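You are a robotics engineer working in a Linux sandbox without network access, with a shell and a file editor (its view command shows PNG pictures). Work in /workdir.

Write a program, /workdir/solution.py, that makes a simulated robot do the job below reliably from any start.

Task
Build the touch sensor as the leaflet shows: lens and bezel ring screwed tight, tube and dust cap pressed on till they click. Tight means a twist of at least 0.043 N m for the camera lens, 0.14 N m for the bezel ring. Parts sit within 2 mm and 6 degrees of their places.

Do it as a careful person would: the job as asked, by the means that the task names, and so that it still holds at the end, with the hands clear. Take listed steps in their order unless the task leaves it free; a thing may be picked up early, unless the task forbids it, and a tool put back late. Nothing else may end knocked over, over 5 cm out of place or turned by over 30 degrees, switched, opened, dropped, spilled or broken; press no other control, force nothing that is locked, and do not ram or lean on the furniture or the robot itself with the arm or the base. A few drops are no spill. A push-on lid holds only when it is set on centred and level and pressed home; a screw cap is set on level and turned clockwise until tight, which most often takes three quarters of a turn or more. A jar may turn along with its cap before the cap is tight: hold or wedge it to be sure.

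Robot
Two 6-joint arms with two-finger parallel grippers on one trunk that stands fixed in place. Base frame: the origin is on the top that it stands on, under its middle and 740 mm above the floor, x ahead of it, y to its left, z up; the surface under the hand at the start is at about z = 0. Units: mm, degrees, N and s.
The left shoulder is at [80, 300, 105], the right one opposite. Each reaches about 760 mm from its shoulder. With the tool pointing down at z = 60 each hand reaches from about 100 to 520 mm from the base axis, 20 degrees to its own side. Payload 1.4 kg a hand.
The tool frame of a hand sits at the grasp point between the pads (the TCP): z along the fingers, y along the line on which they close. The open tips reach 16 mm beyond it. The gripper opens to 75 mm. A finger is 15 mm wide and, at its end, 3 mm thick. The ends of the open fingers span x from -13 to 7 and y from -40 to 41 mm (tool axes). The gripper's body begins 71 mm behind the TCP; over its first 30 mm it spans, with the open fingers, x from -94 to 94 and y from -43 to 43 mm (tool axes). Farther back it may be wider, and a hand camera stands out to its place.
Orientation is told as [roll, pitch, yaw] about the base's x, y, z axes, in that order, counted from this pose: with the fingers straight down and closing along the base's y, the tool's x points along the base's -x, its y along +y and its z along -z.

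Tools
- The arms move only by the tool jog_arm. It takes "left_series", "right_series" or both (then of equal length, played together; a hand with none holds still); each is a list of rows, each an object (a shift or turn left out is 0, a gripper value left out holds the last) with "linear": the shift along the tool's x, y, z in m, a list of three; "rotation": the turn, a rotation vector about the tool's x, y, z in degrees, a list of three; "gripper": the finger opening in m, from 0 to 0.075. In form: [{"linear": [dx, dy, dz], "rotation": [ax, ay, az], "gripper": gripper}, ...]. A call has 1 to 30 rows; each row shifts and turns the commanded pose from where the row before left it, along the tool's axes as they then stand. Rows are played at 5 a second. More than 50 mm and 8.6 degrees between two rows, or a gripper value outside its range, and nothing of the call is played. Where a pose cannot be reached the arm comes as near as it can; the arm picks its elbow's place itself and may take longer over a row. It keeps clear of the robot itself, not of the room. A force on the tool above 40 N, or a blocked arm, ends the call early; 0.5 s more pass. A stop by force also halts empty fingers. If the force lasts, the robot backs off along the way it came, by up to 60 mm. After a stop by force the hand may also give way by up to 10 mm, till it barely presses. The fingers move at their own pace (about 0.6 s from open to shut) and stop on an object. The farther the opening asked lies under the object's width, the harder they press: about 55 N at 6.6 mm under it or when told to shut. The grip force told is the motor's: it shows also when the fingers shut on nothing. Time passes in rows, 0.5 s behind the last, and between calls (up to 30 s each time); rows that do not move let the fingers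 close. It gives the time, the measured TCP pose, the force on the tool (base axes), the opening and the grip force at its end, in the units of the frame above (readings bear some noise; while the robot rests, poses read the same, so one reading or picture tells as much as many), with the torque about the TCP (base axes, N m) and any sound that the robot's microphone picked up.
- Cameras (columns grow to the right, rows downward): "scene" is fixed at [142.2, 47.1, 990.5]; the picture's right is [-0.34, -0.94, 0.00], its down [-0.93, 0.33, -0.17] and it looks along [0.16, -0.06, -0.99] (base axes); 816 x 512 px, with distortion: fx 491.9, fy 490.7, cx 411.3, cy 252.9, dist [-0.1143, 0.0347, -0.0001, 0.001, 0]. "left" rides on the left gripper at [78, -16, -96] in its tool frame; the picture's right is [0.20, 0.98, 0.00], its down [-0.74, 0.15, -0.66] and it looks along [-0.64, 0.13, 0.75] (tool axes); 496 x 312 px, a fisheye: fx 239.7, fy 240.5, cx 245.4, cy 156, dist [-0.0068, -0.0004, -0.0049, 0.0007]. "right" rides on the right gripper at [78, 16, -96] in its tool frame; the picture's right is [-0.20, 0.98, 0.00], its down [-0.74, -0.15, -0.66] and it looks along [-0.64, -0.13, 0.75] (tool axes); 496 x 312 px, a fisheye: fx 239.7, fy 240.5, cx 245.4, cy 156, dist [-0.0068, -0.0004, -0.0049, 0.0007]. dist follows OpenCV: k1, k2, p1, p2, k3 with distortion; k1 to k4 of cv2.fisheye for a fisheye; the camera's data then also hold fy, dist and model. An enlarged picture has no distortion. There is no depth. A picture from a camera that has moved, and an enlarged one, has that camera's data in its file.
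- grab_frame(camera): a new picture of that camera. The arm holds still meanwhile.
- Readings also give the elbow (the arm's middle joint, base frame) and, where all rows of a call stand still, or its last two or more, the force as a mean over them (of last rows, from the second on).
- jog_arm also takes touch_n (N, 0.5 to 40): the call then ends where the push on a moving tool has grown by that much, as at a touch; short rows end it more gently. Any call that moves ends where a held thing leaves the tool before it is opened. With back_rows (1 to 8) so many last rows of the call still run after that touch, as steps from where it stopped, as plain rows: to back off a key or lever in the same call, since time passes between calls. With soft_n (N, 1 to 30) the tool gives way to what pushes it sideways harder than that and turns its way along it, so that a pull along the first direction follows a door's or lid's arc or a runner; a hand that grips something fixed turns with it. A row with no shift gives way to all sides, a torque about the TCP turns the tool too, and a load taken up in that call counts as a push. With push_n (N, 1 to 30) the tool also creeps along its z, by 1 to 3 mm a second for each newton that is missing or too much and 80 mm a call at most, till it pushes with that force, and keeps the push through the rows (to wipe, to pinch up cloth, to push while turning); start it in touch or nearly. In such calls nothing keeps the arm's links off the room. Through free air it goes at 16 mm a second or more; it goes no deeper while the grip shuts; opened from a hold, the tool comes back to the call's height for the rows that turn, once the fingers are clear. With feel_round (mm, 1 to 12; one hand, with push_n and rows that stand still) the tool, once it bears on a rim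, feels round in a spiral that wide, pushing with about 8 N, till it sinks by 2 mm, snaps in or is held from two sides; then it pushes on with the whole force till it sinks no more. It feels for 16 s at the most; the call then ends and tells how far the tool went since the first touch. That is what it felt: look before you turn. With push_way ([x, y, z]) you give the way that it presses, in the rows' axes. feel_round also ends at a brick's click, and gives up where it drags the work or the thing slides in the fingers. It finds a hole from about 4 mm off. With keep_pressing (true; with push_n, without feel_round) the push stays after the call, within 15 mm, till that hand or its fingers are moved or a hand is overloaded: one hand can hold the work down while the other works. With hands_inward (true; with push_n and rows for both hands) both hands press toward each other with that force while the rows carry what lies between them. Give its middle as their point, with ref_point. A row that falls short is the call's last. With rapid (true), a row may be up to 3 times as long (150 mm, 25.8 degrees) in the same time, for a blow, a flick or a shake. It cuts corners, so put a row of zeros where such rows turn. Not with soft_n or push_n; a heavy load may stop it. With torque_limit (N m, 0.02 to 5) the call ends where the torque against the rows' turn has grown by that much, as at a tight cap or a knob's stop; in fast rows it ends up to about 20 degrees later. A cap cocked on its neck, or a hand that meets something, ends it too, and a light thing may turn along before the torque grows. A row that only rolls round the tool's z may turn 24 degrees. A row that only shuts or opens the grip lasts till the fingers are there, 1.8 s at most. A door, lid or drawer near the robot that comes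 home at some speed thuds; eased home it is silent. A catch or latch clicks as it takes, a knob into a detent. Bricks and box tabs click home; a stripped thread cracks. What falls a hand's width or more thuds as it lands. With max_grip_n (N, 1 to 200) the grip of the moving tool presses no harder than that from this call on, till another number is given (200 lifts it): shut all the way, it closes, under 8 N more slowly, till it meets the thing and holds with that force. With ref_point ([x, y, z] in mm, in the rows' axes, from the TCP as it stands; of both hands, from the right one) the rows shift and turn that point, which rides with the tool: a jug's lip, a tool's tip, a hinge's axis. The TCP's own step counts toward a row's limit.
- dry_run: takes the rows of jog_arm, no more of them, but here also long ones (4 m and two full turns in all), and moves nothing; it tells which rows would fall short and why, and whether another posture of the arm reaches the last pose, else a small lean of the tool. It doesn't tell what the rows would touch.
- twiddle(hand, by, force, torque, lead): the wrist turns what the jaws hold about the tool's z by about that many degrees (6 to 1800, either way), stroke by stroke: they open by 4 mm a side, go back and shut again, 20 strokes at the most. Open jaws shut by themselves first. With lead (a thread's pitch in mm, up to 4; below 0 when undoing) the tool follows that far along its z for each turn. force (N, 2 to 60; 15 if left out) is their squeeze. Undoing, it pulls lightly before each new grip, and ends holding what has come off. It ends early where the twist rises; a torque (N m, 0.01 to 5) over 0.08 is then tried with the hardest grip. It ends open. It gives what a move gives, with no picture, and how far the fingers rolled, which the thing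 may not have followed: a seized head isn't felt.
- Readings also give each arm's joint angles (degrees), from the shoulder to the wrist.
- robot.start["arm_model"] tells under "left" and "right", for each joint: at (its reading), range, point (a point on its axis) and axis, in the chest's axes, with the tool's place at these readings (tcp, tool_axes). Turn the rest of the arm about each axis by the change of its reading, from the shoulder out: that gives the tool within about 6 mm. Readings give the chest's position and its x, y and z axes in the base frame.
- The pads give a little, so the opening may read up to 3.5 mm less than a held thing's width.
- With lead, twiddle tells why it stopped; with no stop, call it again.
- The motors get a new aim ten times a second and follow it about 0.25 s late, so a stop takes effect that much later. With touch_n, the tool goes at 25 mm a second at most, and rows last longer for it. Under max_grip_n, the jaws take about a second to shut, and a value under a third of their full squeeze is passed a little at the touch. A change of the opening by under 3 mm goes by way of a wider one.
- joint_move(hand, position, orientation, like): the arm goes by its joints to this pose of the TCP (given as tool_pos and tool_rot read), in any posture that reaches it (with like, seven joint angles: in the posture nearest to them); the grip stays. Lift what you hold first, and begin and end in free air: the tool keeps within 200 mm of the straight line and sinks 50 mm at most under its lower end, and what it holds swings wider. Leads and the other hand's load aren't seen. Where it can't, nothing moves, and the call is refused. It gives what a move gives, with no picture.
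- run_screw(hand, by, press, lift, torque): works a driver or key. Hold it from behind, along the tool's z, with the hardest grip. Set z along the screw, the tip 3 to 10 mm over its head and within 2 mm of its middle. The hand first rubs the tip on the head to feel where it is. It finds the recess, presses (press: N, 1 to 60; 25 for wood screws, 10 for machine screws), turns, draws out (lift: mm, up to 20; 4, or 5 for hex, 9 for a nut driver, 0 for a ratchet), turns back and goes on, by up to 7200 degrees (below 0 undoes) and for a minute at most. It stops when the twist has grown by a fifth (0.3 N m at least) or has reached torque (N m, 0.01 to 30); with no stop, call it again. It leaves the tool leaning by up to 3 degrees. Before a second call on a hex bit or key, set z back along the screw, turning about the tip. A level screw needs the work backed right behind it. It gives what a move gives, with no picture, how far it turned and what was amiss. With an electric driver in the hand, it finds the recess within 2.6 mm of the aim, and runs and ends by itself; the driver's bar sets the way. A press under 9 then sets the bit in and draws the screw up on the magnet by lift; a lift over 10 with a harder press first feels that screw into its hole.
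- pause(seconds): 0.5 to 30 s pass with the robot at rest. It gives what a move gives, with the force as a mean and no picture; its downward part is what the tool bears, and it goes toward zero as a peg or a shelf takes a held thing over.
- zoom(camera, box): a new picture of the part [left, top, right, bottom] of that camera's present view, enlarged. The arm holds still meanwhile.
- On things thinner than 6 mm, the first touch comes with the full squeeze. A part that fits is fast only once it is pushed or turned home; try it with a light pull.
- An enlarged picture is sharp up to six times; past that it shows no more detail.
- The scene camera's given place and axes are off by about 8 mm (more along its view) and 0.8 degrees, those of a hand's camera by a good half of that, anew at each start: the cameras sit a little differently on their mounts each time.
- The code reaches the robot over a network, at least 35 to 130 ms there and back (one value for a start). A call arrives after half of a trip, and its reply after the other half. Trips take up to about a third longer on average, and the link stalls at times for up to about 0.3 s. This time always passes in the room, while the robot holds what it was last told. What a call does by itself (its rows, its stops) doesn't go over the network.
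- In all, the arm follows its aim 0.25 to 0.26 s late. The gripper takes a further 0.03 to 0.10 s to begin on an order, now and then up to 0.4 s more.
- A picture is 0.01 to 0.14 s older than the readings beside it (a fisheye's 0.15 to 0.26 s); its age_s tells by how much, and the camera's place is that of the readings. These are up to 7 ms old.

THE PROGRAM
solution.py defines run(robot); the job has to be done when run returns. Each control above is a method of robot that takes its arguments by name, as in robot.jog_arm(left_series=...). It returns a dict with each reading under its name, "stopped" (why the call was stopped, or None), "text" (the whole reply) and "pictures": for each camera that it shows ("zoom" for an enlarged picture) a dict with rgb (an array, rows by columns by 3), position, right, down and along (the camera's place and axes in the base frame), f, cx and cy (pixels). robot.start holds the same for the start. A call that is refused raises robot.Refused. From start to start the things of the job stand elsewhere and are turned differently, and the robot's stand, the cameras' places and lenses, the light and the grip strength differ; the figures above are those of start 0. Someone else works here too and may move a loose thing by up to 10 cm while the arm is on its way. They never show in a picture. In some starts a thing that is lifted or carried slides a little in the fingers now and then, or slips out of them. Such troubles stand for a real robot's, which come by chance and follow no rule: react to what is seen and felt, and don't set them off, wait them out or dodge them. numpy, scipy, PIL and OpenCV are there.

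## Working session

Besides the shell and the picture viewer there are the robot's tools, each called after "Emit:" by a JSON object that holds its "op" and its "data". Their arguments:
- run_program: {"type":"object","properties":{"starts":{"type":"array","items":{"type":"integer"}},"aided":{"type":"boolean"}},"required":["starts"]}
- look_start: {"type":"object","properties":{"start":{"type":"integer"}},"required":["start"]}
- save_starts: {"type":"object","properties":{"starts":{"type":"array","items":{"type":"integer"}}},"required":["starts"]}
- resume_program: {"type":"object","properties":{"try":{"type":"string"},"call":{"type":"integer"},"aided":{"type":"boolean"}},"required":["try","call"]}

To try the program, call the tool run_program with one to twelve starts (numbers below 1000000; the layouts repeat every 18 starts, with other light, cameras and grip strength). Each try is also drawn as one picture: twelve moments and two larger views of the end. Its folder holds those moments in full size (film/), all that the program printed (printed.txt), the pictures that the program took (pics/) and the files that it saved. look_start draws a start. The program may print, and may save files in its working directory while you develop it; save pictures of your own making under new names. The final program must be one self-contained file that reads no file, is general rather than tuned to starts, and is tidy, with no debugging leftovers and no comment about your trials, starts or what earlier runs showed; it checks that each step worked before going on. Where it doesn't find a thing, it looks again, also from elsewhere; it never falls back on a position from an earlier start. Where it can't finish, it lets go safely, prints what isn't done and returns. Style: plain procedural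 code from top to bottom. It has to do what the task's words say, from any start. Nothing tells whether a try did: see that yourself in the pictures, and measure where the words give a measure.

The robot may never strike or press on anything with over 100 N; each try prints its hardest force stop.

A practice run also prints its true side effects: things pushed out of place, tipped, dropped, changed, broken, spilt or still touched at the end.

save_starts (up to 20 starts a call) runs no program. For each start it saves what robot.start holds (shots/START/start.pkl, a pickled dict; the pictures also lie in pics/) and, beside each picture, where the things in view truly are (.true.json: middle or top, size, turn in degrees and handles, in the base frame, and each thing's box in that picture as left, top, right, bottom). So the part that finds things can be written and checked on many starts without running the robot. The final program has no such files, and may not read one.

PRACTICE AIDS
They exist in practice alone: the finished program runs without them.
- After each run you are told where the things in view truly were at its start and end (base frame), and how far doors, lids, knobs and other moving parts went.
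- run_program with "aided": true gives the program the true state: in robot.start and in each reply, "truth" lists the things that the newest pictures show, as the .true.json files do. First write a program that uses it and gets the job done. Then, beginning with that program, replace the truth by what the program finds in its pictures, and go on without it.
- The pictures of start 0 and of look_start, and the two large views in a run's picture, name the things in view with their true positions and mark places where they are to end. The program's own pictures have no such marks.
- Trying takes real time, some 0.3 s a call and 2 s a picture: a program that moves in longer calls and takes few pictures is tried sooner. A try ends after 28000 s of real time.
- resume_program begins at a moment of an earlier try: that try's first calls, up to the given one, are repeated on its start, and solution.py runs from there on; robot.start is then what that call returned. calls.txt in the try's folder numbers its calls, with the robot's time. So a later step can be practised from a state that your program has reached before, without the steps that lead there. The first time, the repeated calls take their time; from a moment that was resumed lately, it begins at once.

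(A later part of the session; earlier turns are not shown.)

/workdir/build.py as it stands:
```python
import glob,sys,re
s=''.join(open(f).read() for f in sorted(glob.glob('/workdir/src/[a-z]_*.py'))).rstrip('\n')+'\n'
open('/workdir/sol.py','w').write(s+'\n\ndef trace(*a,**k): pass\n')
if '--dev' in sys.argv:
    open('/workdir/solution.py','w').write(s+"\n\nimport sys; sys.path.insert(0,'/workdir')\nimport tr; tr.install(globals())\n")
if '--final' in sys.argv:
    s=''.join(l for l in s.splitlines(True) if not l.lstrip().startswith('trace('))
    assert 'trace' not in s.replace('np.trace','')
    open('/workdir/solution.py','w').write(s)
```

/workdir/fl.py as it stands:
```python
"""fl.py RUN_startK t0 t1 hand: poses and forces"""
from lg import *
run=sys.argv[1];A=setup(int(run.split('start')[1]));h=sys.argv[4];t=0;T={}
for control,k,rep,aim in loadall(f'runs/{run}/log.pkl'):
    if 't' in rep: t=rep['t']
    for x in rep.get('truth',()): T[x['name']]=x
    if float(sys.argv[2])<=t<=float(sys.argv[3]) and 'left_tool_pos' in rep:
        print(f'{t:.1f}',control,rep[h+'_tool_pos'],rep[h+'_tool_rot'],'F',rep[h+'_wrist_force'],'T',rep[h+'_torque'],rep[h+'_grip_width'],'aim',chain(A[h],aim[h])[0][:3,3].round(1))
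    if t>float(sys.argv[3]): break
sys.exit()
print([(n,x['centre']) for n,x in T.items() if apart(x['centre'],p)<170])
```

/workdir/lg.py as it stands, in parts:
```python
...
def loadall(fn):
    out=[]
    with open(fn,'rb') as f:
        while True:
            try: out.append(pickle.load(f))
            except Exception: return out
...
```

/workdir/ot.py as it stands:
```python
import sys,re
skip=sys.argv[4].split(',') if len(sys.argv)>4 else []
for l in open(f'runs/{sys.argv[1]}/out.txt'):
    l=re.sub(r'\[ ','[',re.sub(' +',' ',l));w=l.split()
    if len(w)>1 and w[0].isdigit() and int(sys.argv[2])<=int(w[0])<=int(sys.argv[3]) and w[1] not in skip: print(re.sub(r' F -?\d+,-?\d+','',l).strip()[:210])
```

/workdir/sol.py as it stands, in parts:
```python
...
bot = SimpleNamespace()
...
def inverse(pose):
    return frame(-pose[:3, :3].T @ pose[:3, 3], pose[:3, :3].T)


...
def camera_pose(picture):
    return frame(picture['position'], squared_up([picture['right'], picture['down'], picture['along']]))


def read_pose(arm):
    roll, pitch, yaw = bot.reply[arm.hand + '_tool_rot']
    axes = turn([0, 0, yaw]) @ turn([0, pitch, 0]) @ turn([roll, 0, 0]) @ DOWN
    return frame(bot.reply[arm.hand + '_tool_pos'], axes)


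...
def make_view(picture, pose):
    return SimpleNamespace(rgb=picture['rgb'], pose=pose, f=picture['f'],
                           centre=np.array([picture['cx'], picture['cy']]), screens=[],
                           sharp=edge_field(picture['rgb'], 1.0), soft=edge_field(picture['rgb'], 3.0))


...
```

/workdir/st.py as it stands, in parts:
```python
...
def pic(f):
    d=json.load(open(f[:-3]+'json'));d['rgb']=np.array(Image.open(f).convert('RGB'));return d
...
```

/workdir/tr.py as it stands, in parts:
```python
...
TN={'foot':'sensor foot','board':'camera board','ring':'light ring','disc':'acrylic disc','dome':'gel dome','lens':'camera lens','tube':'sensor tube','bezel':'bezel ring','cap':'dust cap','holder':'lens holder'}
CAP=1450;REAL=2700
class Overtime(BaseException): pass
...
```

Emit:
{"op": "run_program", "data": {"starts": [1000,1001,1002,1003,1004,1005,1006,1007,1008,1009,1010,1011]}}

```text
start 1000: the program ran to its end; ended at 930 s after 705 calls; force stops 0; side effects: none; picture: runs/024_start1000/film.png
truly, at the start (base frame, mm): sensor foot middle [209.0, 67.0, 15.0], turned -171.0 degrees; camera board middle [436.0, -53.0, 8.0], turned -37.0 degrees; light ring middle [346.0, 412.0, 7.0], turned 71.0 degrees; acrylic disc middle [290.0, 245.0, 7.0], turned 112.0 degrees; gel dome middle [149.0, -66.0, 11.0], turned -82.0 degrees; camera lens middle [315.0, 156.0, 10.0], turned 40.0 degrees; sensor tube middle [382.0, 66.0, 24.0], turned -150.0 degrees; bezel ring middle [198.0, -172.0, 17.0], turned -163.0 degrees; dust cap middle [282.0, -51.0, 11.0], turned -55.0 degrees; lens holder middle [255.0, 305.0, 6.0], turned -90.0 degrees; second sensor tote middle [560.0, -360.0, 38.0], turned -90.0 degrees;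 leaflet middle [587.0, 42.0, 133.0], turned -95.0 degrees; first sensor tote middle [560.0, 560.0, 38.0], turned -90.0 degrees
truly, at the end (base frame, mm): sensor foot middle [210.0, 67.0, 15.0], turned -171.0 degrees; camera board middle [209.0, 67.0, 30.0], turned -172.0 degrees; light ring middle [209.0, 67.0, 62.0], turned -85.0 degrees; acrylic disc middle [209.0, 67.0, 71.0], turned 68.0 degrees; camera lens middle [209.0, 67.0, 41.0], turned 11.0 degrees; sensor tube middle [210.0, 67.0, 36.0], turned -127.0 degrees; bezel ring middle [210.0, 67.0, 70.0], turned 108.0 degrees; dust cap middle [210.0, 67.0, 89.0], turned -55.0 degrees; lens holder middle [255.0, 305.0, 6.0], turned -90.0 degrees; first sensor tote middle [560.0, 560.0, 38.0], turned -90.0 degrees
The touch sensor is built.

start 1001: the program ran to its end; ended at 1072 s after 822 calls; force stops 0; side effects: none; picture: runs/024_start1001/film.png
truly, at the start (base frame, mm): sensor foot middle [428.0, 105.0, 15.0], turned 125.0 degrees; camera board middle [152.0, 147.0, 8.0], turned 162.0 degrees; light ring middle [392.0, 316.0, 7.0], turned 146.0 degrees; acrylic disc middle [176.0, 69.0, 7.0], turned 21.0 degrees; gel dome middle [196.0, -85.0, 11.0], turned 89.0 degrees; camera lens middle [252.0, 486.0, 10.0], turned 60.0 degrees; sensor tube middle [260.0, 155.0, 24.0], turned 92.0 degrees; bezel ring middle [431.0, -136.0, 17.0], turned -69.0 degrees; dust cap middle [220.0, -204.0, 11.0], turned 66.0 degrees; lens holder middle [255.0, 305.0, 6.0], turned -90.0 degrees; second sensor tote middle [560.0, -360.0, 38.0], turned -90.0 degrees; leaflet middle [611.0, 52.0, 133.0], turned -89.0 degrees; first sensor tote middle [560.0, 560.0, 38.0], turned -90.0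 degrees
truly, at the end (base frame, mm): sensor foot middle [363.0, 185.0, 15.0], turned -173.0 degrees; light ring middle [363.0, 185.0, 62.0], turned 131.0 degrees; acrylic disc middle [363.0, 185.0, 71.0], turned 52.0 degrees; gel dome middle [363.0, 185.0, 83.0], turned 128.0 degrees; sensor tube middle [363.0, 185.0, 36.0], turned 105.0 degrees; bezel ring middle [363.0, 185.0, 70.0], turned -24.0 degrees; dust cap middle [363.0, 185.0, 89.0], turned 173.0 degrees; lens holder middle [255.0, 305.0, 6.0], turned -90.0 degrees; grease tin middle [255.0, -945.0, 18.0], turned -80.0 degrees
bezel: the bezel has slipped out
The touch sensor is built.

start 1002: the program ran to its end; ended at 985 s after 709 calls; force stops 0; side effects: none; picture: runs/024_start1002/film.png
truly, at the start (base frame, mm): sensor foot middle [124.0, 81.0, 15.0], turned 42.0 degrees; camera board middle [419.0, -112.0, 8.0], turned 166.0 degrees; light ring middle [380.0, 112.0, 7.0], turned -52.0 degrees; acrylic disc middle [342.0, -208.0, 7.0], turned 57.0 degrees; gel dome middle [252.0, -220.0, 11.0], turned -44.0 degrees; camera lens middle [309.0, 179.0, 10.0], turned 31.0 degrees; sensor tube middle [252.0, 70.0, 24.0], turned -166.0 degrees; bezel ring middle [150.0, -57.0, 17.0], turned 121.0 degrees; dust cap middle [267.0, -30.0, 11.0], turned 166.0 degrees; lens holder middle [255.0, 205.0, 6.0], turned -90.0 degrees; first sensor tote middle [560.0, 460.0, 38.0], turned -90.0 degrees; second sensor tote middle [560.0, -460.0, 38.0], turned -90.0 degrees; leaflet middle [589.0, -73.0, 133.0], turned -83.0 degrees
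truly, at the end (base frame, mm): sensor foot middle [124.0, 78.0, 15.0], turned 33.0 degrees; sensor tube middle [124.0, 78.0, 36.0], turned 162.0 degrees; bezel ring middle [124.0, 78.0, 70.0], turned 120.0 degrees; dust cap middle [124.0, 78.0, 89.0], turned -165.0 degrees; lens holder middle [255.0, 205.0, 6.0], turned -90.0 degrees; second sensor tote middle [560.0, -460.0, 38.0], turned -90.0 degrees; first sensor tote middle [560.0, 460.0, 38.0], turned -90.0 degrees
The touch sensor is built.

start 1003: the program ran to its end; ended at 956 s after 692 calls; force stops 0; side effects: none; picture: runs/024_start1003/film.png
truly, at the start (base frame, mm): sensor foot middle [379.0, -6.0, 15.0], turned -36.0 degrees; camera board middle [330.0, 162.0, 8.0], turned -107.0 degrees; light ring middle [117.0, 128.0, 7.0], turned 119.0 degrees; acrylic disc middle [254.0, -279.0, 7.0], turned 69.0 degrees; gel dome middle [255.0, -32.0, 11.0], turned 12.0 degrees; camera lens middle [172.0, -192.0, 10.0], turned 108.0 degrees; sensor tube middle [400.0, 155.0, 24.0], turned 85.0 degrees; bezel ring middle [379.0, -175.0, 17.0], turned -48.0 degrees; dust cap middle [368.0, -285.0, 11.0], turned -48.0 degrees; first sensor tote middle [560.0, 360.0, 38.0], turned -90.0 degrees; lens holder middle [255.0, 105.0, 6.0], turned -90.0 degrees; leaflet middle [594.0, -27.0, 133.0], turned -95.0 degrees; second sensor tote middle [560.0, -560.0, 38.0], turned -90.0 degrees
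truly, at the end (base frame, mm): sensor foot middle [164.0, 24.0, 15.0], turned -25.0 degrees; camera board middle [164.0, 24.0, 30.0], turned -26.0 degrees; sensor tube middle [164.0, 24.0, 36.0], turned 80.0 degrees; bezel ring middle [164.0, 24.0, 70.0], turned -50.0 degrees; dust cap middle [164.0, 24.0, 89.0], turned 6.0 degrees; second sensor tote middle [560.0, -560.0, 38.0], turned -90.0 degrees; lens holder middle [255.0, 105.0, 6.0], turned -90.0 degrees
The touch sensor is built.

start 1004: the program ran to its end; ended at 457 s after 370 calls; force stops 0; side effects: none; picture: runs/024_start1004/film.png
truly, at the start (base frame, mm): sensor foot middle [420.0, 18.0, 15.0], turned -176.0 degrees; camera board middle [319.0, 11.0, 8.0], turned -111.0 degrees; light ring middle [272.0, 356.0, 7.0], turned 22.0 degrees; acrylic disc middle [132.0, -97.0, 7.0], turned 148.0 degrees; gel dome middle [297.0, -147.0, 11.0], turned -124.0 degrees; camera lens middle [261.0, 25.0, 10.0], turned 115.0 degrees; sensor tube middle [171.0, 52.0, 24.0], turned -113.0 degrees; bezel ring middle [204.0, -304.0, 17.0], turned 104.0 degrees; dust cap middle [319.0, -66.0, 11.0], turned -86.0 degrees; lens holder middle [255.0, 205.0, 6.0], turned -90.0 degrees; first sensor tote middle [560.0, 460.0, 38.0], turned -90.0 degrees; second sensor tote middle [560.0, -460.0, 38.0], turned -90.0 degrees; leaflet middle [633.0, 7.0, 133.0], turned -95.0 degrees
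truly, at the end (base frame, mm): sensor foot middle [421.0, 21.0, 15.0], turned -176.0 degrees; camera board middle [319.0, 11.0, 8.0], turned -111.0 degrees; light ring middle [272.0, 356.0, 7.0], turned 22.0 degrees; acrylic disc middle [132.0, -97.0, 7.0], turned 148.0 degrees; gel dome middle [297.0, -147.0, 11.0], turned -124.0 degrees; camera lens middle [261.0, 25.0, 10.0], turned 115.0 degrees; sensor tube middle [171.0, 52.0, 24.0], turned -113.0 degrees; bezel ring middle [204.0, -304.0, 17.0], turned 104.0 degrees; dust cap middle [319.0, -66.0, 11.0], turned -86.0 degrees; lens holder middle [255.0, 205.0, 6.0], turned -90.0 degrees; second sensor tote middle [560.0, -460.0, 38.0], turned -90.0 degrees; first sensor tote middle [560.0, 460.0, 38.0], turned -90.0 degrees
board: the fingers missed the foot
board: the fingers missed the foot
board: the fingers missed the foot
board: the fingers missed the foot
board: the fingers missed the foot
board: the fingers missed the foot
board: the fingers missed the foot
board: the fingers missed the foot
board: the fingers missed the foot
board: the fingers missed the foot
board: the fingers missed the foot
board: the fingers missed the foot
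board: the fingers missed the foot
board: the fingers missed the foot
board: the fingers missed the foot
board: the fingers missed the foot
Not done: board, lens, tube, ring, disc, dome, bezel, cap

start 1005: the program ran to its end; ended at 919 s after 712 calls; force stops 0; side effects: none; picture: runs/024_start1005/film.png
truly, at the start (base frame, mm): sensor foot middle [306.0, -64.0, 15.0], turned -100.0 degrees; camera board middle [164.0, -125.0, 8.0], turned -96.0 degrees; light ring middle [443.0, -13.0, 7.0], turned -179.0 degrees; acrylic disc middle [356.0, 77.0, 7.0], turned 51.0 degrees; gel dome middle [309.0, -194.0, 11.0], turned 100.0 degrees; camera lens middle [228.0, 251.0, 10.0], turned 106.0 degrees; sensor tube middle [126.0, 25.0, 24.0], turned 72.0 degrees; bezel ring middle [409.0, -194.0, 17.0], turned -43.0 degrees; dust cap middle [203.0, -248.0, 11.0], turned 72.0 degrees; first sensor tote middle [560.0, 360.0, 38.0], turned -90.0 degrees; lens holder middle [255.0, 105.0, 6.0], turned -90.0 degrees; leaflet middle [651.0, -93.0, 133.0], turned -93.0 degrees; second sensor tote middle [560.0, -560.0, 38.0], turned -90.0 degrees
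truly, at the end (base frame, mm): sensor foot middle [304.0, -64.0, 15.0], turned -109.0 degrees; light ring middle [303.0, -64.0, 62.0], turned 91.0 degrees; acrylic disc middle [303.0, -64.0, 71.0], turned -55.0 degrees; camera lens middle [303.0, -64.0, 41.0], turned 31.0 degrees; sensor tube middle [304.0, -64.0, 36.0], turned 27.0 degrees; bezel ring middle [304.0, -64.0, 70.0], turned 35.0 degrees; dust cap middle [304.0, -64.0, 89.0], turned 103.0 degrees; second sensor tote middle [560.0, -560.0, 38.0], turned -90.0 degrees; lens holder middle [255.0, 105.0, 6.0], turned -90.0 degrees
The touch sensor is built.

start 1006: the program ran to its end; ended at 1005 s after 1149 calls; force stops 0; side effects: none; picture: runs/024_start1006/film.png
truly, at the start (base frame, mm): sensor foot middle [268.0, 55.0, 15.0], turned 12.0 degrees; light ring middle [382.0, 351.0, 7.0], turned 50.0 degrees; acrylic disc middle [158.0, 112.0, 7.0], turned -51.0 degrees; gel dome middle [156.0, -36.0, 11.0], turned 86.0 degrees; camera lens middle [188.0, 329.0, 10.0], turned -112.0 degrees; sensor tube middle [293.0, 215.0, 24.0], turned 67.0 degrees; bezel ring middle [230.0, -74.0, 17.0], turned 176.0 degrees; dust cap middle [187.0, -194.0, 11.0], turned 137.0 degrees; lens holder middle [255.0, 305.0, 6.0], turned -90.0 degrees; second sensor tote middle [560.0, -360.0, 38.0], turned -90.0 degrees; leaflet middle [563.0, 128.0, 133.0], turned -94.0 degrees; first sensor tote middle [560.0, 560.0, 38.0], turned -90.0 degrees
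truly, at the end (base frame, mm): sensor foot middle [269.0, 54.0, 15.0], turned 10.0 degrees; camera board middle [269.0, 54.0, 30.0], turned 10.0 degrees; light ring middle [269.0, 54.0, 62.0], turned 94.0 degrees; camera lens middle [269.0, 54.0, 41.0], turned 136.0 degrees; sensor tube middle [269.0, 54.0, 36.0], turned 35.0 degrees; bezel ring middle [269.0, 54.0, 70.0], turned -166.0 degrees; dust cap middle [269.0, 54.0, 89.0], turned -93.0 degrees; lens holder middle [255.0, 305.0, 6.0], turned -90.0 degrees; first sensor tote middle [560.0, 560.0, 38.0], turned -90.0 degrees
board: a move fell short
The touch sensor is built.

start 1007: the program ran to its end; ended at 1147 s after 906 calls; force stops 0; side effects: none; picture: runs/024_start1007/film.png
truly, at the start (base frame, mm): sensor foot middle [236.0, -153.0, 15.0], turned -80.0 degrees; camera board middle [159.0, -286.0, 8.0], turned 102.0 degrees; light ring middle [170.0, 224.0, 7.0], turned -169.0 degrees; acrylic disc middle [282.0, -307.0, 7.0], turned -57.0 degrees; gel dome middle [158.0, -425.0, 11.0], turned -168.0 degrees; camera lens middle [160.0, -2.0, 10.0], turned -153.0 degrees; sensor tube middle [23.0, -154.0, 24.0], turned -162.0 degrees; bezel ring middle [289.0, -457.0, 17.0], turned 50.0 degrees; dust cap middle [361.0, -73.0, 11.0], turned 42.0 degrees; first sensor tote middle [510.0, 310.0, 38.0], turned -90.0 degrees; leaflet middle [592.0, -233.0, 133.0], turned -89.0 degrees; lens holder middle [205.0, 55.0, 6.0], turned -90.0 degrees; second sensor tote middle [510.0, -610.0, 38.0], turned -90.0 degrees
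truly, at the end (base frame, mm): sensor foot middle [236.0, -153.0, 15.0], turned -82.0 degrees; light ring middle [235.0, -153.0, 62.0], turned 55.0 degrees; sensor tube middle [236.0, -153.0, 36.0], turned 86.0 degrees; bezel ring middle [236.0, -153.0, 70.0], turned 169.0 degrees; dust cap middle [236.0, -153.0, 89.0], turned 119.0 degrees; second sensor tote middle [510.0, -610.0, 38.0], turned -90.0 degrees; first sensor tote middle [510.0, 310.0, 38.0], turned -90.0 degrees
board: the board has slipped out
The touch sensor is built.

start 1008: the program ran to its end; ended at 891 s after 699 calls; force stops 0; side effects: none; picture: runs/024_start1008/film.png
truly, at the start (base frame, mm): sensor foot middle [358.0, -3.0, 15.0], turned -7.0 degrees; camera board middle [309.0, 174.0, 8.0], turned -80.0 degrees; light ring middle [304.0, 269.0, 7.0], turned 170.0 degrees; acrylic disc middle [236.0, 30.0, 7.0], turned 119.0 degrees; gel dome middle [285.0, -178.0, 11.0], turned 111.0 degrees; camera lens middle [112.0, 124.0, 10.0], turned -34.0 degrees; sensor tube middle [372.0, 90.0, 24.0], turned 102.0 degrees; bezel ring middle [463.0, -118.0, 17.0], turned 176.0 degrees; dust cap middle [256.0, -365.0, 11.0], turned 76.0 degrees; lens holder middle [255.0, 205.0, 6.0], turned -90.0 degrees; first sensor tote middle [560.0, 460.0, 38.0], turned -90.0 degrees; second sensor tote middle [560.0, -460.0, 38.0], turned -90.0 degrees; leaflet middle [634.0, -14.0, 133.0], turned -85.0 degrees
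truly, at the end (base frame, mm): sensor foot middle [178.0, -54.0, 15.0], turned -33.0 degrees; camera board middle [178.0, -55.0, 30.0], turned -33.0 degrees; light ring middle [178.0, -54.0, 62.0], turned 89.0 degrees; acrylic disc middle [178.0, -54.0, 71.0], turned 114.0 degrees; gel dome middle [178.0, -54.0, 83.0], turned 147.0 degrees; camera lens middle [178.0, -55.0, 41.0], turned -30.0 degrees; sensor tube middle [178.0, -54.0, 36.0], turned 108.0 degrees; bezel ring middle [178.0, -54.0, 70.0], turned 143.0 degrees; dust cap middle [178.0, -54.0, 89.0], turned 161.0 degrees; lens holder middle [255.0, 205.0, 6.0], turned -90.0 degrees; first sensor tote middle [560.0, 460.0, 38.0], turned -90.0 degrees; second sensor tote middle [560.0, -460.0, 38.0], turned -90.0 degrees
The touch sensor is built.

start 1009: the program ran to its end; ended at 1008 s after 737 calls; force stops 0; side effects: none; picture: runs/024_start1009/film.png
truly, at the start (base frame, mm): sensor foot middle [164.0, -70.0, 15.0], turned -134.0 degrees; camera board middle [303.0, 352.0, 8.0], turned -121.0 degrees; light ring middle [309.0, 225.0, 7.0], turned -128.0 degrees; acrylic disc middle [306.0, -8.0, 7.0], turned -71.0 degrees; gel dome middle [250.0, -306.0, 11.0], turned 85.0 degrees; camera lens middle [305.0, 415.0, 10.0], turned -16.0 degrees; sensor tube middle [278.0, 120.0, 24.0], turned -171.0 degrees; bezel ring middle [393.0, 95.0, 17.0], turned -177.0 degrees; dust cap middle [313.0, -110.0, 11.0], turned 97.0 degrees; second sensor tote middle [510.0, -410.0, 38.0], turned -90.0 degrees; lens holder middle [205.0, 255.0, 6.0], turned -90.0 degrees; first sensor tote middle [510.0, 510.0, 38.0], turned -90.0 degrees; leaflet middle [571.0, 17.0, 133.0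], turned -85.0 degrees
truly, at the end (base frame, mm): sensor foot middle [165.0, -70.0, 15.0], turned -137.0 degrees; camera board middle [165.0, -70.0, 30.0], turned -137.0 degrees; light ring middle [165.0, -70.0, 62.0], turned 173.0 degrees; acrylic disc middle [165.0, -70.0, 71.0], turned -53.0 degrees; camera lens middle [165.0, -70.0, 41.0], turned 178.0 degrees; sensor tube middle [165.0, -70.0, 36.0], turned 150.0 degrees; bezel ring middle [165.0, -70.0, 70.0], turned -117.0 degrees; dust cap middle [165.0, -70.0, 89.0], turned 122.0 degrees; lens holder middle [205.0, 255.0, 6.0], turned -90.0 degrees; first sensor tote middle [510.0, 510.0, 38.0], turned -90.0 degrees; second sensor tote middle [510.0, -410.0, 38.0], turned -90.0 degrees
The touch sensor is built.

start 1010: the program ran to its end; ended at 992 s after 717 calls; force stops 0; side effects: none; picture: runs/024_start1010/film.png
truly, at the start (base frame, mm): sensor foot middle [279.0, -73.0, 15.0], turned 133.0 degrees; camera board middle [355.0, 224.0, 8.0], turned 32.0 degrees; light ring middle [80.0, 119.0, 7.0], turned -59.0 degrees; acrylic disc middle [332.0, 125.0, 7.0], turned -43.0 degrees; gel dome middle [242.0, -243.0, 11.0], turned -15.0 degrees; camera lens middle [271.0, 155.0, 10.0], turned 154.0 degrees; sensor tube middle [152.0, -138.0, 24.0], turned 105.0 degrees; bezel ring middle [197.0, 68.0, 17.0], turned -1.0 degrees; dust cap middle [231.0, -431.0, 11.0], turned 1.0 degrees; first sensor tote middle [510.0, 410.0, 38.0], turned -90.0 degrees; lens holder middle [205.0, 155.0, 6.0], turned -90.0 degrees; second sensor tote middle [510.0, -510.0, 38.0], turned -90.0 degrees; leaflet middle [522.0, -32.0, 133.0], turned -91.0 degrees
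truly, at the end (base frame, mm): sensor foot middle [279.0, -73.0, 15.0], turned 122.0 degrees; camera board middle [279.0, -73.0, 30.0], turned 121.0 degrees; light ring middle [279.0, -73.0, 62.0], turned -111.0 degrees; acrylic disc middle [279.0, -73.0, 71.0], turned -171.0 degrees; gel dome middle [279.0, -73.0, 83.0], turned 3.0 degrees; camera lens middle [279.0, -73.0, 41.0], turned -133.0 degrees; sensor tube middle [279.0, -73.0, 36.0], turned 81.0 degrees; bezel ring middle [279.0, -73.0, 70.0], turned -36.0 degrees; dust cap middle [279.0, -73.0, 89.0], turned 73.0 degrees; second sensor tote middle [510.0, -510.0, 38.0], turned -90.0 degrees; first sensor tote middle [510.0, 410.0, 38.0], turned -90.0 degrees; lens holder middle [205.0, 155.0, 6.0], turned -90.0 degrees
The touch sensor is built.

start 1011: the program ran to its end; ended at 1064 s after 758 calls; force stops 0; side effects: none; picture: runs/024_start1011/film.png
truly, at the start (base frame, mm): sensor foot middle [297.0, -57.0, 15.0], turned 21.0 degrees; camera board middle [425.0, -80.0, 8.0], turned 150.0 degrees; light ring middle [135.0, 193.0, 7.0], turned 51.0 degrees; acrylic disc middle [392.0, -200.0, 7.0], turned 100.0 degrees; gel dome middle [416.0, 5.0, 11.0], turned 56.0 degrees; camera lens middle [309.0, 305.0, 10.0], turned 172.0 degrees; sensor tube middle [169.0, 10.0, 24.0], turned 52.0 degrees; bezel ring middle [368.0, 111.0, 17.0], turned -21.0 degrees; dust cap middle [148.0, -188.0, 11.0], turned 41.0 degrees; lens holder middle [255.0, 205.0, 6.0], turned -90.0 degrees; first sensor tote middle [560.0, 460.0, 38.0], turned -90.0 degrees; second sensor tote middle [560.0, -460.0, 38.0], turned -90.0 degrees; leaflet middle [588.0, 17.0, 133.0], turned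 -87.0 degrees
truly, at the end (base frame, mm): sensor foot middle [297.0, -57.0, 15.0], turned 21.0 degrees; camera board middle [297.0, -57.0, 30.0], turned 20.0 degrees; gel dome middle [297.0, -57.0, 83.0], turned 0.0 degrees; camera lens middle [297.0, -57.0, 41.0], turned 23.0 degrees; sensor tube middle [297.0, -57.0, 36.0], turned 28.0 degrees; bezel ring middle [297.0, -57.0, 70.0], turned -95.0 degrees; dust cap middle [297.0, -57.0, 89.0], turned 49.0 degrees; lens holder middle [255.0, 205.0, 6.0], turned -90.0 degrees; second sensor tote middle [560.0, -460.0, 38.0], turned -90.0 degrees; first sensor tote middle [560.0, 460.0, 38.0], turned -90.0 degrees
The touch sensor is built.
```

```bash
cd /workdir && ls runs/024_start1004 && wc -l runs/024_start1004/calls.txt && sed -n 30,75p runs/024_start1004/calls.txt | cut -c1-220; grep -h "closed foot" runs/0*/out.txt | awk '{print $4}' | sort -n | tr '\n' ' '; cmp solution.py old/final_024.py && echo same
```

```text
calls.txt
film
film.png
pics
printed.txt
solution.py
370 runs/024_start1004/calls.txt
30 28.9 s zoom
31 29.5 s zoom
32 30.1 s zoom
33 30.5 s zoom
34 31.2 s zoom
35 32.6 s dry_run
36 32.9 s dry_run
37 33.7 s joint_move
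38 40.4 s jog_arm
39 43.4 s jog_arm
40 44.2 s joint_move
41 44.3 s zoom
42 45.0 s dry_run
43 46.0 s jog_arm
44 47.5 s jog_arm
45 47.6 s zoom
46 50.0 s jog_arm
47 50.1 s zoom
48 51.4 s jog_arm
49 52.2 s jog_arm
50 53.0 s jog_arm
51 53.8 s jog_arm
52 55.0 s jog_arm
53 56.0 s jog_arm
54 56.8 s jog_arm
55 59.5 s jog_arm
56 61.7 s jog_arm
57 61.9 s dry_run
58 62.5 s dry_run
59 63.3 s joint_move
60 70.1 s jog_arm
61 73.1 s jog_arm
62 73.9 s joint_move
63 74.0 s zoom
64 74.8 s dry_run
65 75.8 s jog_arm
66 77.4 s jog_arm
67 77.5 s zoom
68 79.8 s jog_arm
69 79.9 s zoom
70 81.0 s jog_arm
71 82.0 s jog_arm
72 82.8 s jog_arm
73 84.4 s jog_arm
74 85.4 s jog_arm
75 86.2 s jog_arm
41.00 41.00 41.20 41.30 41.30 41.40 41.50 41.60 41.80 41.80 same
```

View /workdir/runs/024_start1004/film.png

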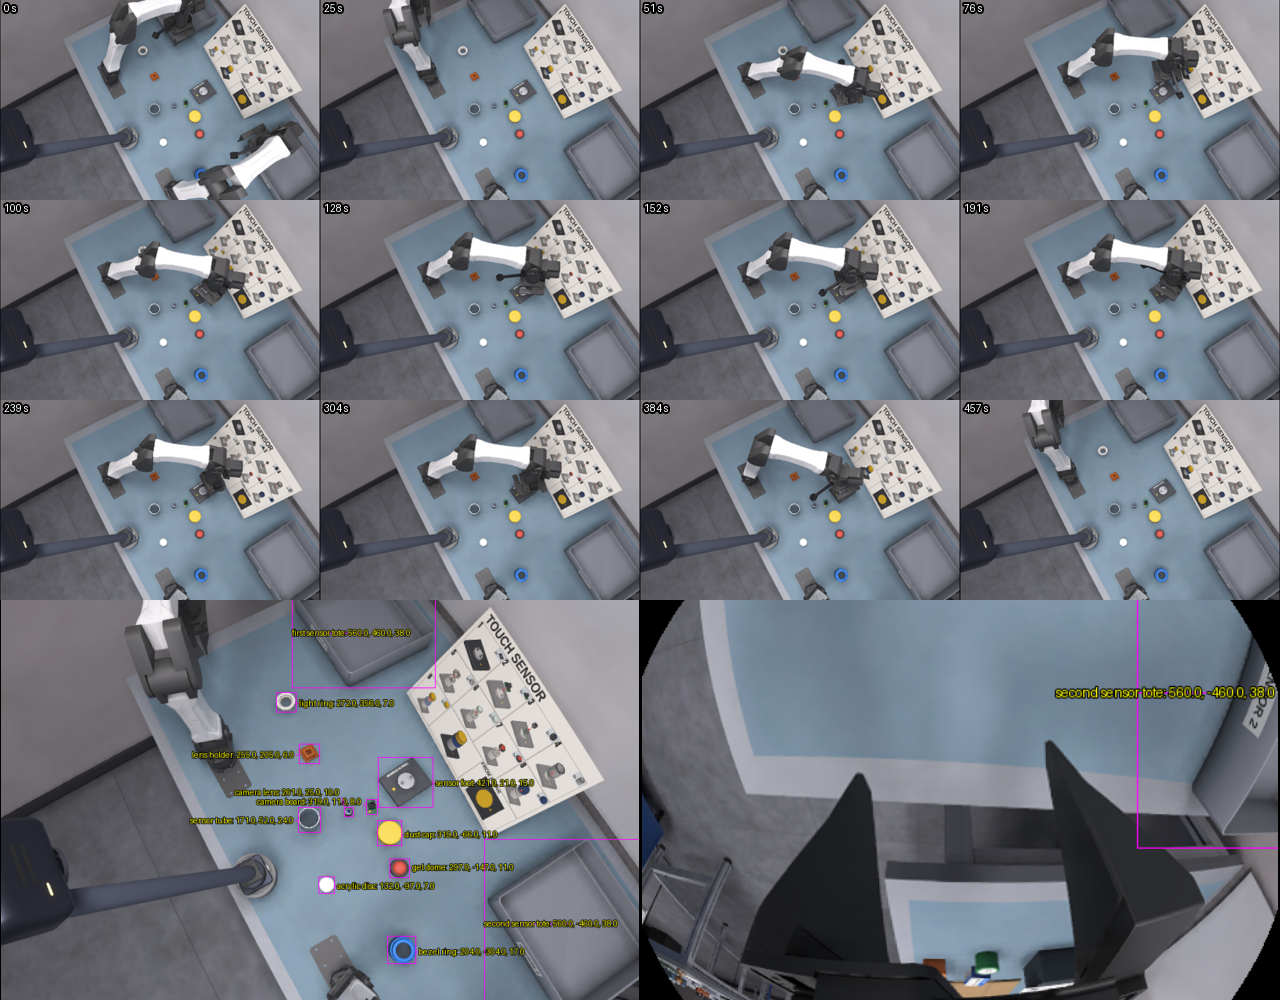

